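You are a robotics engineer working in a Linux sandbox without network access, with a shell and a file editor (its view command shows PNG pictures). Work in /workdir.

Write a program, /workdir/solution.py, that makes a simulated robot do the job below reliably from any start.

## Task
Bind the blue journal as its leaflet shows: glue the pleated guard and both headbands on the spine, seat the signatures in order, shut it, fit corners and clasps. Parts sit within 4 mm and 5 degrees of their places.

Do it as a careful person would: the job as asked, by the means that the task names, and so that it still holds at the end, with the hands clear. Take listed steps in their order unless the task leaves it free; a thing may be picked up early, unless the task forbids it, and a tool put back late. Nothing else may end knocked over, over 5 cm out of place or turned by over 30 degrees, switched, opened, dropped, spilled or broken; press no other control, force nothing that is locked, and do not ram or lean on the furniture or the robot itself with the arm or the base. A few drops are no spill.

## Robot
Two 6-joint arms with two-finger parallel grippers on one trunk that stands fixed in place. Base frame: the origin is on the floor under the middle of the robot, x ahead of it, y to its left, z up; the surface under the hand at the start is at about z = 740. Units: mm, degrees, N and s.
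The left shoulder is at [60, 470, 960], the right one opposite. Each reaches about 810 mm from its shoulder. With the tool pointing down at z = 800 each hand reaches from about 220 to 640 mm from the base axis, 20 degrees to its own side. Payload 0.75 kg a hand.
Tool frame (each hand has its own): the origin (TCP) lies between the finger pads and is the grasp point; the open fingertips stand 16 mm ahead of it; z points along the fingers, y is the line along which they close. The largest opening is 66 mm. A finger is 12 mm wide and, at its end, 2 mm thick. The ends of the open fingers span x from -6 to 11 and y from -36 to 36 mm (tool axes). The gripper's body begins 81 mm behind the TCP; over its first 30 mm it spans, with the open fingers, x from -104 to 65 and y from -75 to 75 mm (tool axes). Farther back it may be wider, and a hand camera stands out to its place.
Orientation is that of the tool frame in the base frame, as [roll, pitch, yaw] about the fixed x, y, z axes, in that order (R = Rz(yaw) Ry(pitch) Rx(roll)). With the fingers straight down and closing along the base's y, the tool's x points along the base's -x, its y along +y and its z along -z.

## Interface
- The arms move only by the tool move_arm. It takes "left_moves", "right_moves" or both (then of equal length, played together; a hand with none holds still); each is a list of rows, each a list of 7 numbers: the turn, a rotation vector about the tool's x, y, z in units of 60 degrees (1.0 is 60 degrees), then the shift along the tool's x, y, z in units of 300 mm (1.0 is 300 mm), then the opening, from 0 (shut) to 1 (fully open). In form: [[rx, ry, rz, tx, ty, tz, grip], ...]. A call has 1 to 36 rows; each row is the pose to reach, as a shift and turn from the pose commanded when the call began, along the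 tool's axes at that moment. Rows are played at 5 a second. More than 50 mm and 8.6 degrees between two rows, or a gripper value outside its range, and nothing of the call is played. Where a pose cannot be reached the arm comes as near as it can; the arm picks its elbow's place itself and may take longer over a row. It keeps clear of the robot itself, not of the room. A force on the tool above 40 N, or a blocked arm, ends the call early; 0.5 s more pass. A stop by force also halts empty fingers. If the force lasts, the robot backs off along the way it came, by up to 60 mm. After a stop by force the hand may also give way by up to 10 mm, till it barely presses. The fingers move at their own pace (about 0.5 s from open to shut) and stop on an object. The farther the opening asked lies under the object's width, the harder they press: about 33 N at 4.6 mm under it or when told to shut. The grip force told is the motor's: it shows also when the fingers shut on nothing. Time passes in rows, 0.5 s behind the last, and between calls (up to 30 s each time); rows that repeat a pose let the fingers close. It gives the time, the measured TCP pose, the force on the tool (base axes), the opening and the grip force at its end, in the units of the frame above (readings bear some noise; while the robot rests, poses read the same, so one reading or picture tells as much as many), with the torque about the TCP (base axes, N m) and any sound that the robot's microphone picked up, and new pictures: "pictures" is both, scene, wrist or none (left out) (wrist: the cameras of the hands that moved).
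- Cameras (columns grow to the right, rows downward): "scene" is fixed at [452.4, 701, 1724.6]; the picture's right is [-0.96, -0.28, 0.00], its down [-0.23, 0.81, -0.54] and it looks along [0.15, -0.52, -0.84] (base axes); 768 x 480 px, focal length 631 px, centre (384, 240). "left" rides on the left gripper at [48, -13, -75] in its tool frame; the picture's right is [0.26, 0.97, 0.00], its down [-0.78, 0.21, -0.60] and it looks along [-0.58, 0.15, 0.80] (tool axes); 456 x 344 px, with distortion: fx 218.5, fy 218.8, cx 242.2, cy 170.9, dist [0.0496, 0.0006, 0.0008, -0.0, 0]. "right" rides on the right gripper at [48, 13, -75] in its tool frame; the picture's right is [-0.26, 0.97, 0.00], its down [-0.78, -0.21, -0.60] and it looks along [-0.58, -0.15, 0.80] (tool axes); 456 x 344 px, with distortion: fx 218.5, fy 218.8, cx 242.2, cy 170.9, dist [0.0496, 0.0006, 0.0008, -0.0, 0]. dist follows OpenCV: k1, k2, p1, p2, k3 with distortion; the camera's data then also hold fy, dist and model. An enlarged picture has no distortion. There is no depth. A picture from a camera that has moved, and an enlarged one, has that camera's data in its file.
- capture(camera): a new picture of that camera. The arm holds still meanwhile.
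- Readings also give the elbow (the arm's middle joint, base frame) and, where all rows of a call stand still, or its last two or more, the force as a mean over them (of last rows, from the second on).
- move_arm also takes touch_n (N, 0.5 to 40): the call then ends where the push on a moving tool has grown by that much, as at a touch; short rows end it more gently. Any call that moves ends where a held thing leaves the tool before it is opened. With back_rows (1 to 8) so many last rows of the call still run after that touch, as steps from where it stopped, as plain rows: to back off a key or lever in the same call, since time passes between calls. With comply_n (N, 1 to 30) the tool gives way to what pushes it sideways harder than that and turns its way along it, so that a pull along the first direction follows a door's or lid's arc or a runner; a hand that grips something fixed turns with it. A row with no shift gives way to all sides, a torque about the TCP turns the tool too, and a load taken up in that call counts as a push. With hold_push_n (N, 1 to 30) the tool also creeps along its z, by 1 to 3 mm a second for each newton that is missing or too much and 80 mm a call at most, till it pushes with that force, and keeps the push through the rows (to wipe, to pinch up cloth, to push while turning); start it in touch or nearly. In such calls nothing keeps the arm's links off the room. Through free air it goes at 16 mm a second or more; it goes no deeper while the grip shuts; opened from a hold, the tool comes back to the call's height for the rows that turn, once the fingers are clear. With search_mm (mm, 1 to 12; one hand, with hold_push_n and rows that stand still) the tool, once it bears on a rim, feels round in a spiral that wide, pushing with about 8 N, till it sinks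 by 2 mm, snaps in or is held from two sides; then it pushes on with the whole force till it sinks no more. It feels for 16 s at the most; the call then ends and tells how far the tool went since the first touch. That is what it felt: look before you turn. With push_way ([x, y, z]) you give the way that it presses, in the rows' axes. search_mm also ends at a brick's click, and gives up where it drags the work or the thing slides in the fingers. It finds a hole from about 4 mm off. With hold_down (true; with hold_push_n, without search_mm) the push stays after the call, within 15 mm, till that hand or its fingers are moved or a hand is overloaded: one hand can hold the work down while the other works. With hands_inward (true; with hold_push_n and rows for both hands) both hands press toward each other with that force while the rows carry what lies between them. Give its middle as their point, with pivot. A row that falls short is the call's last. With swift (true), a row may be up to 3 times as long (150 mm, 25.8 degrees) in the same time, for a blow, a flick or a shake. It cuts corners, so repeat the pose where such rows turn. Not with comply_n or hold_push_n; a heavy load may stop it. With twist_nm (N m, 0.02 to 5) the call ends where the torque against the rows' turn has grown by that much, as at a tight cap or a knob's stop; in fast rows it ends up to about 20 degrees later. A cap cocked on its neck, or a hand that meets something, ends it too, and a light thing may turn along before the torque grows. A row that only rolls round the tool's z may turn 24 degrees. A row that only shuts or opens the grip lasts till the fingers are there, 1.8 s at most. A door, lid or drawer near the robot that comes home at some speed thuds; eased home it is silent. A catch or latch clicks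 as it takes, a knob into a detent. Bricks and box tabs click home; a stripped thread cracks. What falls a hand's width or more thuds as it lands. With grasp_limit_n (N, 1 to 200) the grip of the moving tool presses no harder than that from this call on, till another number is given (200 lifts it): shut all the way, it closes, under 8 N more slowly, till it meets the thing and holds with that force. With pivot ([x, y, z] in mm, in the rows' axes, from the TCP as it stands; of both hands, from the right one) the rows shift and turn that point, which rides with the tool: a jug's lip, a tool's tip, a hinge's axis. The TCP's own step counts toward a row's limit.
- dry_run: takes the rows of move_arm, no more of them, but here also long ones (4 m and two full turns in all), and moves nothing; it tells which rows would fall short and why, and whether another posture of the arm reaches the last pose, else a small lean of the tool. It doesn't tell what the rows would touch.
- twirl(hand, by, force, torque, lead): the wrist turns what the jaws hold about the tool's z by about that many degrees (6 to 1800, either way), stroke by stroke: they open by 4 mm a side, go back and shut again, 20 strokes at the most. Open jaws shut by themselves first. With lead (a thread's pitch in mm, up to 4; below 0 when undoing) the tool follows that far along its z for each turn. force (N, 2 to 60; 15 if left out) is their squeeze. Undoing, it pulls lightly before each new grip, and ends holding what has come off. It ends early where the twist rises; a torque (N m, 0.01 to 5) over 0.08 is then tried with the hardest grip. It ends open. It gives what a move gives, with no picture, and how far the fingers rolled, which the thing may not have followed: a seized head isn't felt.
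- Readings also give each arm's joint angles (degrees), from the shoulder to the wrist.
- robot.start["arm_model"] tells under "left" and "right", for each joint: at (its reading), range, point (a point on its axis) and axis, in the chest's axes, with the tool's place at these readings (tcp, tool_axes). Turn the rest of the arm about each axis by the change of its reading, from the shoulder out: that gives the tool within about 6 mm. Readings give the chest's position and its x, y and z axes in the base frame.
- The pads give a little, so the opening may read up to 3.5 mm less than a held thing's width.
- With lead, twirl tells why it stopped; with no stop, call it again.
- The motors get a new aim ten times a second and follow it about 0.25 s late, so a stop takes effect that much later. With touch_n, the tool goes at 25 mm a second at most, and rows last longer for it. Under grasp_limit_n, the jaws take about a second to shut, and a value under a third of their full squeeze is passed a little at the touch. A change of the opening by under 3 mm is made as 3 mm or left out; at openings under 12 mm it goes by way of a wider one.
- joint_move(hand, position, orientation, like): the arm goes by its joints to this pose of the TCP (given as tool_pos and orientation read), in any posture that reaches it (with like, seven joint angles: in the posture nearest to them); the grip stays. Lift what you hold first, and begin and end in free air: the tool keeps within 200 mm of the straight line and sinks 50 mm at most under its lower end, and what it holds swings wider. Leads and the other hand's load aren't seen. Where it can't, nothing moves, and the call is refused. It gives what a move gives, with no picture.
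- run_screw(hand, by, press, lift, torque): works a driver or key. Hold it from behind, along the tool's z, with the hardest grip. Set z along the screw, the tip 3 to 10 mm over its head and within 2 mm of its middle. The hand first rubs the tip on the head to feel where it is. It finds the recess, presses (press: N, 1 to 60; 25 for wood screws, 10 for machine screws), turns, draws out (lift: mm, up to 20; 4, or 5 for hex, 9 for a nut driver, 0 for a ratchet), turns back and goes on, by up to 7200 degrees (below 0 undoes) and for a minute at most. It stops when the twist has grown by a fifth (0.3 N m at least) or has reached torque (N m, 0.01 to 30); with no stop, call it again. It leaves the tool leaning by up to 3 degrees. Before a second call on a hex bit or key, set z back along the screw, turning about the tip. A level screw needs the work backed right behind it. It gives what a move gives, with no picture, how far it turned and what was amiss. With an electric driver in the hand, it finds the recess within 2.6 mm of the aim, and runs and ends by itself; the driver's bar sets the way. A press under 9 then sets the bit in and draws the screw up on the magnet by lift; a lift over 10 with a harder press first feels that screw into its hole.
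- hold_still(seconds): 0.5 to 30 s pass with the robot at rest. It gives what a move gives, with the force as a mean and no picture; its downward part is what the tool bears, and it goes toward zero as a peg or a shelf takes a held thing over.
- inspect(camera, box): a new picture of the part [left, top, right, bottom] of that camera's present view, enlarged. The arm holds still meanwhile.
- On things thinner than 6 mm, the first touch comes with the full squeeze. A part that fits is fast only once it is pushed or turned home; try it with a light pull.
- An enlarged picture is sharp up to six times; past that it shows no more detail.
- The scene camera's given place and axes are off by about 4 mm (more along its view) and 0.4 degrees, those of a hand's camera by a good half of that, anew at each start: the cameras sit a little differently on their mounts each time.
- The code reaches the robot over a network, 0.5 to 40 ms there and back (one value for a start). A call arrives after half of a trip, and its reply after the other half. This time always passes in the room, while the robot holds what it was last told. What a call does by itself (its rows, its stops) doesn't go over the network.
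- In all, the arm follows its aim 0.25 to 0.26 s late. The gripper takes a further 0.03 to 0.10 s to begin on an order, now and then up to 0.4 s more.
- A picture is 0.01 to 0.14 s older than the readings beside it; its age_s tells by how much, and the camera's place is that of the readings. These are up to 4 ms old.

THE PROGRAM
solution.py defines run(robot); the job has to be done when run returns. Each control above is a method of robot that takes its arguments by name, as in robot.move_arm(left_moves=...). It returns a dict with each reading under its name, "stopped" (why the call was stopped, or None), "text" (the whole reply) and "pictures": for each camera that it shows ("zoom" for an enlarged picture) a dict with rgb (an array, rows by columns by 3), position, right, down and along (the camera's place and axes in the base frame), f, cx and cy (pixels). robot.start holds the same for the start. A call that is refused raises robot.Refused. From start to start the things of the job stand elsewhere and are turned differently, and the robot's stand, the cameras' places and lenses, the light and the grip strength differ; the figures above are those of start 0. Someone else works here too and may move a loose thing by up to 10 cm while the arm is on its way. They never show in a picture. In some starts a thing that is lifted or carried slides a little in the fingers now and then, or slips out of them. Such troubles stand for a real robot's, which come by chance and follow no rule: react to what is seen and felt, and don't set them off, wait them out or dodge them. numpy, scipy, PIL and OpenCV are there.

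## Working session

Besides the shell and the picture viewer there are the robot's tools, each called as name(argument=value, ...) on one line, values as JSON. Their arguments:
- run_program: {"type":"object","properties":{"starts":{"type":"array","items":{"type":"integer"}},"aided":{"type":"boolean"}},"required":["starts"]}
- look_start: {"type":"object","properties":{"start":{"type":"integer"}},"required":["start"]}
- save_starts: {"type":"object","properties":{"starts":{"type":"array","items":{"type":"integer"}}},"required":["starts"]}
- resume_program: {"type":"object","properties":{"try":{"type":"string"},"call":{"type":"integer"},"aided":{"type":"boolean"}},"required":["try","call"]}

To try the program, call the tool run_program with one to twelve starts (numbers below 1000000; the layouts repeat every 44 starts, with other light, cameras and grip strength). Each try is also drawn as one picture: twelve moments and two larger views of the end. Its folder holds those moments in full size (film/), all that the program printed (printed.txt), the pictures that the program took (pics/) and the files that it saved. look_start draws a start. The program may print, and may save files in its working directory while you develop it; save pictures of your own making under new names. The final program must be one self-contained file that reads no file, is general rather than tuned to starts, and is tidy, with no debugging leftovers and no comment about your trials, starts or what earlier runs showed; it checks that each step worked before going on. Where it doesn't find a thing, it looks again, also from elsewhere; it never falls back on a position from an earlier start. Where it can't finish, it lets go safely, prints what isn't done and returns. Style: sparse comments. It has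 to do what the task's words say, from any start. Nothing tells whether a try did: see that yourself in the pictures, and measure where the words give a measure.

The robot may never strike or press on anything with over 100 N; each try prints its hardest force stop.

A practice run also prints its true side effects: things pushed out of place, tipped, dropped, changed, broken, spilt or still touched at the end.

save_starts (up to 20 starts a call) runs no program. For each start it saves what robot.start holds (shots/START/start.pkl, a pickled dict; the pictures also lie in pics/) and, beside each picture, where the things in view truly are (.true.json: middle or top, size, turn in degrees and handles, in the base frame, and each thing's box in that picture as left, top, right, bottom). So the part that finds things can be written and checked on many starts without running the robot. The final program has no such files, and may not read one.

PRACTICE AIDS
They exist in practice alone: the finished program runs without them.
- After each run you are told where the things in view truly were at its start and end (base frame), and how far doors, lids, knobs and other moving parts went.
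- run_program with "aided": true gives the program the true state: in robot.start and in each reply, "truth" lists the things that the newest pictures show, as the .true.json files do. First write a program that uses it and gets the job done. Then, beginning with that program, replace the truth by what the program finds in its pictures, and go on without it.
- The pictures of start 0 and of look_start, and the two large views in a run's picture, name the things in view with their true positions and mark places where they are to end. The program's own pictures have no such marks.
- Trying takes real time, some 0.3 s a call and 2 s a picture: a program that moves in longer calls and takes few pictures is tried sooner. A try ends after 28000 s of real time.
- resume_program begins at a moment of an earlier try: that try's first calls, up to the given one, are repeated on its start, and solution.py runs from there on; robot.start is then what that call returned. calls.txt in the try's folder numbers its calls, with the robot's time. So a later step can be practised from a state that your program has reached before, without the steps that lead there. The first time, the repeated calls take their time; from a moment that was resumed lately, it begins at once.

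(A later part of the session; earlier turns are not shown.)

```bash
                            cost = (slant(part.T @ G) / 25) ** 2 + (slant(goal @ G) / 25) ** 2 + 80 / ease + hold.cost
                            options.append((cost, G, hold.width, k))
        best = None
        for cost, G, width, k in sorted(options, key=lambda option: option[0])[:600]:
            if best and cost > best.cost:
                break
            there = min(self.room(hand, above(goals[k] @ G, up), width + more, [part], 4) for up in (0, 10, 30) for more in (-1, 4))
            for spare in (10, 6, 4, 2.5) if there > 0 else ():
                opening = min(width + 2 * spare, 66)
                here = min(self.room(hand, above(part.T @ G, up), opening, most=4) for up in (0, 10, 25, 50))
                total = cost + 3 / max(here, 0.01) + 3 / there - 1.5 + 2 / spare - 0.2
                if here > 0.7 and (best is None or total < best.cost):
                    best = Plan(total, Grip(G, width, opening), k)
        self.note('plan', None, what=part.name, n=len(options), **(dict(cost=best.cost, slants=[slant(T @ best.grip.pose) for T in (part.T, goals[best.goal])], at=apply(best.grip.pose, PINCH), open=best.grip.opening) if best else {}))
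        return best

    def entry(self, hand, T, gap):
        """How far over T the gripper is free to move about."""
        return next((up for up in range(4, 120, 2) if all(
            self.room(hand, pose(d + up * Z) @ T, gap, most=2) > 1.5 for d in 3 * np.array([X, -X, Y, -Y]))), 120)

    def hover(self, hand, T, height):
        return next((above(T, up) for up in range(int(height), 0, -5) if hand.ease(above(T, up)) > 3), T)

    def see(self, hands, part, also=(), spots=None):
        """Looks, and makes sure that the part is there."""
        fit = self.look(hands, [part, *also], spots)
        if fit.share(part) < 0.3 and fit.length(part)[1] > 60:
            if part.parent is self.board:
                self.lose(part)
            raise Trouble(f'the {part.name} is not where it was')
        return fit

    def take(self, hand, part, grip, force=200, lift=35):
        hand.jaws(grip.opening)
        up = max(self.entry(hand, part.T @ grip.pose, grip.opening), 8)
        self.travel(hand, self.hover(hand, part.T @ grip.pose, up + 40))
        self.see([hand], part)
        self.travel(hand, self.hover(hand, part.T @ grip.pose, up + 12))
        hand.settle(above(part.T @ grip.pose, up), tries=1)
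        self.see([hand], part)
        if hand.ease(part.T @ grip.pose) < 0 or self.room(hand, part.T @ grip.pose, most=1) < -0.7:
            raise Trouble(f'the {part.name} has to be taken in another way')
        miss = hand.settle(above(part.T @ grip.pose, up), tolerance=0.9)
        hand.step(part.T @ grip.pose)
        hand.jaws(0, grasp_limit_n=force)
        self.note('take', None, hand, miss=miss, end=gap_between(part.T @ grip.pose, hand.tool.T), up=up, gap=hand.gap)
        if abs(hand.gap + 0.8 - grip.width) > 2.2:
            part.cov = part.cov + 100 * part.play
            raise Trouble(f'the fingers missed the {part.name}')
        self.clasped(hand, part, grip)
        hand.line(self.hover(hand, hand.meant, lift), 7)

    def clasped(self, hand, part, grip):
        """The shut fingers have centred the part and squared it to their faces."""
        part.origin = inv(self.board.T) @ part.T
        part.attach(hand.tool)
        hand.held, hand.hold, hand.held_gap = part, grip, hand.gap
        off = gap_between(part.local @ grip.pose @ pose(PINCH), pose(PINCH)) * [1, 0, 1, 0, 1, 0]
        part.local = nudge(pose(PINCH), off) @ inv(grip.pose @ pose(PINCH))
        reach = carry(part.local[:3, 3] - PINCH)
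        part.cov = reach @ spread((0.8, 0.25, 0.8), (0.3, 2, 0.4)) @ reach.T
        part.play = reach @ spread((0.3, 0.05, 0.3), (0.05, 0.6, 0.05)) @ reach.T

    def watch(self, hand, target, T):
        """Sets the other hand where it sees the target while this one works at T; gives the hands that see it."""
        helper = hand.mate
        busy = [solid for up in (0, 60) for solid in hand.solids(above(T, up), 66)]
        view = self.viewpoint(helper, target, 230, 25, -70 * helper.side, busy)
        if view is None:
            return [hand]
        if np.abs(gap_between(view, helper.meant)).max() > 8:
            if helper.gap < 60:
                helper.jaws(66)
            self.travel(helper, view)
        return [hand, helper]

    def bring(self, hand, goal, up, also=(), run=-12 * Z):
        """Brings what the hand holds to that height over its goal, a function that gives the pose it is to have."""
        part = hand.held
        target = lambda: goal() @ inv(part.local)
        spots = lambda: [np.vstack([part.corners, apply(goal(), part.shape.corners)])]
        eyes = self.watch(hand, apply(above(goal(), up), part.shape.middle), target())
        self.travel(hand, self.hover(hand, pose(-2 * run * [1, 1, 0]) @ target(), up + 30))
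        self.see(eyes, part, [self.spine, *also], spots())
        self.travel(hand, pose(-run) @ above(target(), up))
        hand.settle(above(target(), up), run, tries=1)
        self.see(eyes, part, [self.spine, *also], spots())
        miss = hand.settle(above(target(), up), run)
        self.note('bring', None, hand, miss=miss)
        return eyes

    def lower(self, hand, T):
        """Goes down to T till what the hand holds touches; gives how far above T that was."""
        for _ in range(2):
            hand.line(above(T, -3), 3, touch_n=4)
            if hand.tool.p[2] - T[2, 3] < 2:
                break
        self.note('lower', None, hand, miss=gap_between(hand.tool.T, T))
        return hand.tool.p[2] - T[2, 3]

    def release(self, hand, parent, up=40):
        part, hand.held = hand.held, None
        part.attach(parent)
        part.cov, part.play = spread(1, 1), spread(0.2, 0.3)
        gaps = [hand.hold.width + more for more in (12, 8, 6)]
        hand.jaws(next((gap for gap in gaps if self.room(hand, hand.tool.T, gap, [part], 1) > 0.5), gaps[-1]))
        hand.line(self.hover(hand, hand.meant, up), 8)

    def set_down(self, hand, local, up=10):
        """Puts what the hand holds at that pose on the binding board."""
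        part = hand.held
        target = lambda: self.board.T @ local @ inv(part.local)
        self.travel(hand, self.hover(hand, target(), up + 25))
        self.see([hand], part)
        hand.settle(above(target(), up), tolerance=0.9)
        hand.line(above(target(), 4), 6)
        self.lower(hand, target())
        self.release(hand, self.board, up + 35)
        part.local, part.cov, part.play = local, 3 * FLAT, 0.1 * FLAT

    def free_places(self, hand, part, face):
        """For each turn of the part, the roomiest place on the binding board that is in good reach."""
        others = apply(inv(self.board.T), np.vstack([apply(b.T, b.shape.probes) for b in self.things([part, self.table])]))
        tree = cKDTree(others[others[:, 2] > DECK + 1, :2])
        spots = np.array(list(product(range(-130, 101, 10), range(-370, -140, 10), [0])))
        far = np.linalg.norm((apply(self.board.T, spots) - shoulder(hand.side))[:, :2], axis=1)
        for R in (rot(yaw * Z) @ face for yaw in range(0, 360, 30)):
            foot = spots[:, None] + (part.shape.probes[::len(part.shape.probes) // 40] - part.shape.middle) @ R.T
            room = np.minimum(tree.query(foot[..., :2])[0].min(1), 70) * on_deck(foot, 6).all(1)
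            best = np.argmax(room - np.maximum(far - 500, 0) / 4 - 1000 * (room < 10))
            if room[best] >= 10:
                yield self.resting(part.shape, spots[best], R)

    def rearrange(self, part, limit=np.inf):
        """Moves a loose part to a free place on the binding board, upright if it can; False if it can't be taken."""
        hand = self.right
        for face in [UPRIGHT] + [rot(way * 90 * Y) for way in (1, -1) if abs(part.R[2, 2]) < 0.5]:
            places = list(self.free_places(hand, part, face))
            plan = self.plan(hand, part, [self.board.T @ place for place in places], SPARE_HOLDS[part.shape])
            if plan and plan.cost < limit:
                self.take(hand, part, plan.grip)
                self.set_down(hand, places[plan.goal])
                self.see([hand], part)
                return True
        return False

    def drag(self, goal):
        """Slides the binding board to that pose, one hand on a corner stand and one on the rack."""
        grips = {self.right: Grip(pinching((-95, STANDS[1], 5), lean(0)), 4, 20),
                 self.left: Grip(pinching((-42, RACK[-1], -8), rot(-2 * X) @ lean(0)), 18, 24)}
        for hand, grip in grips.items():
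            hand.jaws(grip.opening)
            self.travel(hand, above(self.board.T @ grip.pose, 100))
            self.look([hand])
            T = self.board.T @ grip.pose
            hand.settle(above(T, 90), tolerance=1.5, tries=2)
            hand.line(above(T, 22), 10)
            self.look([hand], spots=[T[:3, 3] + box(25, 25, 25)])
            hand.settle(above(T, 12), -8 * Z, 1.0, 3)
            hand.step(T)
            hand.jaws(0, grasp_limit_n=200)
            if abs(hand.gap - grip.width) > 2.5:
                raise Trouble('there is no hold on the binding board')
        self.unsettle()
        marks = apply(inv(self.board.T), [hand.tool.p for hand in grips])
        for _ in range(3):
            now, meant = self.board.T, [hand.meant for hand in grips]
            far = np.linalg.norm(apply(goal, marks) - apply(now, marks), axis=1).max()
            if far < 2.5:
                break
            steps = [between(now, goal, t) @ inv(now) for t in np.linspace(0, 1, int(far / 6) + 2)[1:]]
            try:
                play({hand: hand.orders([hand.joints_for(D @ T) for D in steps]) for hand, T in zip(grips, meant)})
            finally:
                ends = np.array([hand.tool.p for hand in grips])
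                a, b = np.diff(ends, axis=0)[0], np.diff(marks, axis=0)[0]
                R = rot(np.degrees(np.arctan2(a[1], a[0]) - np.arctan2(b[1], b[0])) * Z)
                self.board.T = pose([*(ends.mean(0) - R @ marks.mean(0))[:2], LEVEL], R)
        self.note('drag', None, miss=gap_between(self.board.T, goal), p=self.board.p)
        for hand in grips:
            hand.relax()
        for hand, grip in grips.items():
            hand.jaws(grip.opening)
            hand.shift(100 * Z, 10)
        self.doubt_hands()

    def unsettle(self):
        """The binding board moves: what doesn't lie wholly on it will have to be found anew."""
        for part in self.things():
            if part.shape in LOOSE and part.parent is self.board and not self.settled(part):
                self.lose(part)
E
cat > src/i_job.py <<'E'


# ---------------------------------------------------------------- the job

BEADS = [((-65, 8), (65, 8)), ((-65, -8), (65, -8)), ((80.5, -12), (80.5, 12)), ((-80.5, -12), (-80.5, 12))]
HALF_TURN = pose(R=rot(180 * Z))
WORKING_REACH = 575


def amiss(part, goals):
    """How far a part is from the nearest of its goals, in mm and degrees."""
    return min(((np.linalg.norm(part.middle - apply(T, part.shape.middle)), np.linalg.norm(gap_between(part.T, T)[3:]))
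                for T in goals), key=sum)


class Job(Handler):
    def __init__(self, robot):
        super().__init__(robot)
        small = spread((0.7, 0.7, 0.3), 0.7)
        for y, (x, yaw) in product(STANDS, ((-140, 180), (-50, 0))):
            self.add('corner', CORNER, pose([x, y, 14], rot(yaw * Z)), small, spread(0.15, 0.3))
        self.bottle = self.add('glue bottle', BOTTLE, pose([*HOLDER, DECK + 12.3]), spread((0.7, 0.7, 0.3), (1, 1, 0.01)))
        self.signatures = [self.add(f'{colour} signature', SIGNATURES[colour], pose([-10, y, DECK]),
                                    spread((2, 0.6, 0.05), (3, 0.05, 0.4)), spread((0.4, 0.1, 0.02), (0.4, 0.01, 0.1)))
                           for colour, y in zip(ORDER, RACK)]
        self.home, self.upset, self.glued = None, False, set()
        self.fitted, self.flaws = {}, []

    def steps(self):
        steps = [('finding the binding board', self.begin), ('finding the parts', self.survey), ('tidying the parts', self.tidy),
                 ('laying out guard and headbands', self.lay_out), ('gluing', self.glue),
                 ('the pleated guard', self.fit_guard)]
        steps += [('a headband', partial(self.fit_band, way)) for way in (1, -1)]
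        steps += [(f'the {colour} signature', partial(self.seat, k)) for k, colour in enumerate(ORDER)]
        steps += [(f'shutting the {cover.name}', partial(self.shut, hand, cover)) for hand, cover in zip(self.hands, self.covers)]
        steps += [('a clasp', partial(self.fit_clasp, x)) for x in (32, -32)]
        return steps + [('a corner', partial(self.fit_corner, cover, way)) for cover in self.covers for way in (1, -1)]

    # -- getting ready

    def begin(self):
        for hand in self.hands:
            hand.find_mount()
        self.find_board(240, (-8, -4, 0, 4, 8))
        self.park()
        if not (self.find_board(8, (0,)) or self.find_board(300, range(-32, 33, 4))):
            raise Trouble('the binding board is not to be found')
        self.table.T = self.board.T
        self.read_rack(self.signatures)

    def tidy(self):
        """Parts that lie beside the binding board or over its edge go onto it before it is moved."""
        for part in self.things():
            if part.shape in LOOSE and not self.settled(part):
                self.put_away(but=None)
                self.rearrange(part, 16)

    def station(self, hand):
        """Slides the binding board to where the hand reaches the spine well."""
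        if np.linalg.norm((self.board.p - shoulder(hand.side))[:2]) < WORKING_REACH + 15 and self.board.p[0] < 470:
            return
        self.put_away(but=None)
        self.home = self.board.T if self.home is None else self.home
        x = max(self.table.p[0] - 100, 380)
        y = shoulder(1)[1] - np.sqrt(WORKING_REACH ** 2 - min(x - shoulder(1)[0], 480) ** 2)
        self.drag(pose([x, hand.side * y * (y > 14), LEVEL]))

    def spare(self, shape):
        """The parts of that kind that are not fitted yet."""
        return [part for part in self.of(shape) if part not in self.fitted.values()]

    def ready(self, shape, goals, count=1):
        """Plans, best first, to bring that many spare parts to one of the goals; awkward parts are laid down afresh."""
        for limit in (10, 14, np.inf, np.inf):
            self.survey([shape] if shape in LOOSE else [])
            plans = sorted(((self.plan(self.right, part, goals) or Plan(np.inf, None, None), part) for part in self.spare(shape)),
                           key=lambda option: option[0].cost)[:count]
            awkward = [part for plan, part in plans if plan.cost >= limit]
            if plans and not awkward:
                return plans
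            if shape in LOOSE:
                any(self.rearrange(part) for part in awkward)
        raise Trouble('there is no way to take the part')

    def band_goals(self, way, out=0):
        x = way * (81.5 + out) + 0.7 * sum(guard.local[0, 3] for guard in self.of(GUARD) if guard.parent is self.spine)
        return [self.spine.T @ pose(x * X) @ turn for turn in (np.eye(4), HALF_TURN)]

    def guard_goals(self):
        return [self.spine.T, self.spine.T @ HALF_TURN]

    def lay_out(self):
        """Makes sure that guard and headbands can go straight on once the glue is laid."""
        self.station(self.right)
        self.put_away(but=None)
        self.survey()
        self.ready(GUARD, self.guard_goals())
        dummy = Body('guard', Shape([(GUARD.corners, 'grey', 0)]), parent=self.spine)
        self.obstacles.append(dummy)
        try:
            self.ready(BAND, self.band_goals(1))
            self.ready(BAND, self.band_goals(-1), 2)
        finally:
            self.obstacles.remove(dummy)

    # -- the steps

    def put_away(self, but):
        """Puts back what the hands hold, unless it is of that kind."""
        for hand in self.hands:
            if hand.held and hand.held.shape is not but:
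                self.set_down(hand, hand.held.origin, 40 if hand.held is self.bottle else 24)

    def fetch(self, shape, goals):
        """Gets a part of that kind into the right hand; gives the index of the goal that suits the grip."""
        hand = self.right
        self.station(hand)
        self.put_away(but=shape)
        if hand.held:
            k = int(np.argmax([hand.ease(goal @ inv(hand.held.local)) for goal in goals()]))
            T = goals()[k] @ inv(hand.held.local)
            if hand.ease(T) > 2 and self.room(hand, T, but=[hand.held], most=1) > -1:
                return k
            self.put_away(but=None)
        plan, part = self.ready(shape, goals())[0]
        self.take(hand, part, plan.grip, *((15, 50) if shape is BOTTLE else ()))
        return plan.goal

    def glue(self):
        hand = self.right
        turns = [rot(yaw * Z) for yaw in range(0, 360, 15)]
        if len(self.glued) < len(BEADS):
            R = turns[self.fetch(BOTTLE, lambda: [self.spine.T @ pose([80, 0, 2], R) for R in turns])]
            eyes = self.bring(hand, lambda: self.spine.T @ pose([-60, 8, 0], R), 8)
            for height in (1.6, 0.7):
                for bead in BEADS:
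                    if bead not in self.glued:
                        self.lay_bead(hand, R, *(np.r_[end, height] for end in bead))
                self.travel(hand, self.hover(hand, self.spine.T @ pose([0, -70, 0], R) @ inv(self.bottle.local), 45))
                view = self.see(eyes[::-1], self.bottle, [self.spine], [self.spine.corners, self.bottle.corners]).views[1]
                self.glued.update(bead for bead in BEADS if self.shows_glue(view, bead))
                if len(self.glued) == len(BEADS):
                    break
            self.glued.update(BEADS)
        self.put_away(but=None)

    def lay_bead(self, hand, R, A, B):
        at = lambda p: self.spine.T @ pose(p, R) @ inv(self.bottle.local)
        self.travel(hand, at(A + 20 * Z))
        hand.settle(at(A + 6 * Z), 5 * unit(B - A) - 5 * Z, 0.8, 2)
        hand.step(at(A))
        for p in np.linspace(A, B, int(np.linalg.norm(B - A) / 20) + 2)[1:]:
            hand.line(at(p), 3)
            hand.adapt(0.4)
        hand.shift(15 * Z)

    def shows_glue(self, view, bead):
        """Whether the picture ripples all along the bead, as it doesn't on bare paper."""
        def ripple(y):
            A, B = (np.r_[end, 1] + y * Y for end in bead)
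            lines = np.linspace(A, B, int(2 * np.linalg.norm(B - A))) + np.outer([-1.5, 0, 1.5], np.cross(Z, unit(B - A)))[:, None]
            light = np.log(view.sample(view.project(apply(self.spine.T, lines))[0]).sum(-1) + 14)
            return np.abs(light - cv2.blur(light, (15, 1))).mean(0)

        pieces = [piece.mean() for piece in np.array_split(ripple(0), max(len(ripple(0)) // 48, 1))]
        self.note('glue', None, pieces=1000 * np.array(pieces), bare=1000 * np.median(ripple(-45)))
        return np.median(pieces) > 2.5 * np.median(ripple(-45)) + 0.001

    def fit(self, place, shape, goals, up, also=(), glued=False):
        """Fits a part of that kind at one of the goals, which are one and the same place turned about."""
        hand = self.right
        if place not in self.fitted:
            k = self.fetch(shape, goals)
            part = hand.held
            self.bring(hand, lambda: goals()[k], up, also)
            T = goals()[k] @ inv(part.local)
            hand.step(above(T, max(up - 9, 0) if up > 22 else 2))
            if self.lower(hand, T) > 4 and not glued:
                hand.line(above(T, up), 6)
                raise Trouble(f'the {part.name} did not go on')
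            self.fitted[place] = part
            self.release(hand, self.spine)
        part = self.fitted[place]
        eyes = self.watch(hand, apply(goals()[0], shape.middle), hand.meant)
        fit = self.look(eyes, [part, self.spine, *also], [part.corners])
        mm, degrees = amiss(part, goals())
        self.note('fitted', None, what=part.name, share=fit.share(part), mm=mm, degrees=degrees)
        if mm > 3.5 or degrees > 4.5 or fit.share(part) < 0.3:
            if glued:
                self.flaws.append(f'the {part.name} is not quite in its place')
            else:
                del self.fitted[place]
                if fit.share(part) < 0.3:
                    self.lose(part)
                raise Trouble(f'the {part.name} does not sit right')

    def fit_guard(self):
        self.fit('guard', GUARD, self.guard_goals, 6, glued=True)
        guard = self.fitted['guard']
        if abs(heading(guard.local)) > 90:
            guard.local = guard.local @ HALF_TURN
        guard.play = spread(0.03, 0.03)

    def fit_band(self, way):
        hand = self.right

        def goals():
            """As far in as the fingers clear the guard."""
            for out in (0, 0.5, 1, 1.5, 2):
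                both = self.band_goals(way, out)
                if not hand.held or max(self.room(hand, T @ inv(hand.held.local), but=[hand.held], most=1)
                                        for T in both if hand.ease(T @ inv(hand.held.local)) > -20 or 1) > 0.3:
                    break
            return both

        self.fit(('band', way), BAND, goals, 21, self.of(GUARD), glued=True)

    def fit_clasp(self, x):
        def goals():
            middle = np.mean([apply(cover.T, [0, 112.3, -2]) for cover in self.covers], 0)
            return [pose(middle, self.spine.R) @ pose(x * X) @ turn for turn in (np.eye(4), HALF_TURN)]

        self.fit(('clasp', x), CLASP, goals, 24, self.covers)

    def fit_corner(self, cover, way):
        turn = rot(-90 * X) @ rot(90 * (1 - way) * Z)
        self.fit((cover, way), CORNER, lambda: [cover.T @ pose([85 * way, 112, -2], turn)], 28, self.covers)

    def seat(self, k):
        """One end goes into the pleat first and slides up to the guard's end wall; then the other end fits, too."""
        hand, signature, guard = self.left, self.signatures[k], self.fitted['guard']
        way = 1 if self.spine.local[0, 3] < 0 else -1
        slot = lambda x, z, tilt: guard.T @ pose([way * (73 + x), PITCH * (2 - k), z], rot(way * tilt * Y)) @ pose(-way * 73 * X)
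        self.station(hand)
        if signature not in self.fitted:
            if hand.held is not signature:
                plan = self.plan(hand, signature, [slot(0, 6, 2)], lift=45)
                if plan is None:
                    raise Trouble(f'there is no way to take the {signature.name}')
                self.take(hand, signature, plan.grip)
            self.bring(hand, lambda: slot(-3.5, 9.5, 3.5), 14, [guard], np.array([0, 5.0, -6]))
            for waypoint in ((-3.5, 9.5, 3.5), (1, 9.5, 3.5), (1, 8, 0), (0.5, 5, 0)):
                hand.step(slot(*waypoint) @ inv(signature.local))
            self.note('seat', None, miss=gap_between(signature.T, slot(0, 4.3, 0)))
            self.fitted[signature] = signature
            self.release(hand, guard)
            signature.cov = spread(1, (3, 1, 1))
        eyes = self.watch(hand, signature.middle, hand.meant)
        fit = self.look(eyes, [signature, self.spine], [signature.corners])
        signature.cov = spread(1.2, (2, 0.5, 0.5))
        mm, degrees = amiss(signature, [slot(0, 4.3, 0)])
        self.note('seated', None, share=fit.share(signature), mm=mm, degrees=degrees, d=gap_between(signature.T, slot(0, 4.3, 0)))
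        if mm > 4 or degrees > 5 or fit.share(signature) < 0.3:
            del self.fitted[signature]
            raise Trouble(f'the {signature.name} does not sit right')

    def hinge(self, cover):
        return pose(R=rot(180 * self.covers.index(cover) * Z)) @ pose(23 * Y)

    def angle(self, cover):
        return rotvec((inv(self.hinge(cover)) @ cover.local)[:3, :3])[0]

    def shut(self, hand, cover):
        """The lower finger of the open hand goes under the board's edge as a ramp and lifts it round."""
        def at(angle, manner, back=0, under=0):
            x, yaw, slope, roll = manner
            R = rot(yaw * hand.side * Z) @ rot(slope * X) @ np.c_[-X, -Z, -Y] @ rot(roll * Z)
            tip = np.array([PINCH[0], -33 * np.sign(R[2, 1]), 16])
            p = rot(angle * X) @ [x * hand.side, 112 if angle < slope else 94, -4] + 18 * R[:, 2] * (angle < slope)
            return self.spine.T @ self.hinge(cover) @ pose(p - R @ tip - back * R[:, 2] - under * Z, R)

        def cost(manner):
            ease = min(hand.ease(at(angle, manner)) for angle in (0, 30, 60, 90))
            room = min(self.room(hand, at(first, manner, back, 3), 66) for back in (0, 15, 30))
            return 80 / max(ease, 0.01) + 3 / max(room, 0.01) + abs(manner[0]) / 30 + manner[1] / 20

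        self.station(hand)
        first = min(max(self.angle(cover), 0), 80)
        manner = min(product((0, -20, -50, 20), (0, 15), (35, 40, 45), (0, 180)), key=cost)
        self.note('shut', None, manner=manner, cost=cost(manner))
        hand.jaws(66)
        self.travel(hand, above(at(first, manner, 35, 3), 30))
        self.look([hand], [self.spine], [cover.corners])
        hand.settle(at(first, manner, 30, 3), tries=2)
        hand.line(at(first, manner, 0, 3), 5)
        if self.apart(hand, at(90, manner)) < APART:
            self.travel(hand.mate, self.parking(hand.mate), False)
        out = self.spine.R[:, 1] * hand.side
        for angles in np.array_split(np.linspace(first, 90, int((90 - first) / 2.5) + 2), 3):
            hand.follow([hand.joints_for(at(angle, manner)) for angle in angles])
        hand.step(at(90, manner))
        hand.shift(-2.5 * out, 1)
        hand.shift(25 * out, 4)
        hand.shift(30 * Z)
        cover.local = self.hinge(cover) @ pose(R=rot(91 * X))
        fit = self.look([hand], [cover, self.spine], [cover.corners])
        if fit.share(cover) < 0.4:
            self.find_angle(fit.views, cover)
        self.note('cover', None, share=fit.share(cover), angle=self.angle(cover))
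        if self.angle(cover) < 88:
            raise Trouble(f'the {cover.name} is not upright')

    def find_angle(self, views, cover):
        options = []
        for angle in range(0, 96, 4):
            cover.local = self.hinge(cover) @ pose(R=rot(angle * X))
            fit = refine(views, [cover], self.everything(), {cover: (cover.T, 9 * turned(cover.play, self.spine.R))})
            options.append((fit.share(), cover.local))
        cover.local = max(options, key=lambda option: option[0])[1]

    # -- when things go wrong, and at the end

    def withdraw(self, hand):
        """Up and away from the bench, wherever things may now be."""
        if hand.dropped:
            part, hand.held = hand.held, None
            part.attach(self.board)
            part.local, part.cov, part.play = part.origin, spread(2, 3), spread(0.3, 0.4)
            self.lose(part)
        if not hand.held and hand.grip == 0:
            hand.relax()
            hand.jaws(hand.gap + 7)
        hand.step(hand.tool.T)
        if self.bottom(hand, hand.tool.T) < self.top() + 20:
            hand.line(self.hover(hand, hand.meant, 45), 8)
            hand.line(self.raised(hand, hand.meant, self.top() + 25), 18)

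    def recover(self):
        for hand in self.hands:
            self.withdraw(hand)
        self.park()
        before = self.board.T
        if not (self.find_board(130, range(-21, 22, 3)) or self.find_board(300, range(-32, 33, 4))):
            raise Trouble('the binding board is not to be found')
        if np.abs(gap_between(self.board.T, before)).max() > 5:
            self.unsettle()
        self.upset = False

    def attempt(self, step, tries=5):
        for _ in range(tries):
            try:
                if self.upset:
                    self.recover()
                step()
                return True
            except (Trouble, self.robot.Refused, np.linalg.LinAlgError) as trouble:
                print(f'Trouble: {trouble}')
                self.upset = True
        return False

    def slide_back(self):
        self.put_away(but=None)
        if self.home is not None and np.abs(gap_between(self.home, self.board.T)).max() > 15:
            self.drag(self.home)

    def work(self):
        steps, undone = self.steps(), []
        for k, (_, step) in enumerate(steps):
            if not self.attempt(step):
                undone = [name for name, _ in steps[k:]]
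                break
        if not self.attempt(self.slide_back, 3):
            undone.append('putting things back')
        self.attempt(self.park, 2)
        undone += self.flaws
        print('Not done: ' + '; '.join(undone) if undone else 'The journal is bound.')


def run(robot):
    Job(robot).work()
E
python3 - <<'E'
def sub(p,*pairs):
    s=open(p).read()
    for a,b in pairs:
        assert s.count(a)==1,(p,a,s.count(a))
        s=s.replace(a,b)
    open(p,'w').write(s)
sub('/workdir/src/a_geom.py',("from itertools import product\n","from functools import partial\nfrom itertools import product\n"))
sub('/workdir/src/b_fit.py',("        self.cov = self.play = None\n","        self.cov = self.play = None\n        # Where it was taken from, on the binding board.\n        self.origin = None\n"))
sub('/workdir/src/f_bench.py',("        self.parts = []\n","        self.parts, self.obstacles = [], []\n"),
 ("return clearance(mine, placed(self.things(but)), most)","return clearance(mine, placed(self.things(but) + self.obstacles), most)"))
sub('/workdir/src/i_job.py',("""                if not hand.held or max(self.room(hand, T @ inv(hand.held.local), but=[hand.held], most=1)
                                        for T in both if hand.ease(T @ inv(hand.held.local)) > -20 or 1) > 0.3:
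                    break
""","""                T = max((T @ inv(hand.held.local) for T in both), key=hand.ease) if hand.held else None
                if T is None or self.room(hand, T, but=[hand.held], most=1) > 0.3:
                    break
"""),("dummy = Body('guard', Shape([(GUARD.corners, 'grey', 0)]), parent=self.spine)","dummy = Body('guard', GUARD, parent=self.spine)"))
E
```

```text
(no output)
```

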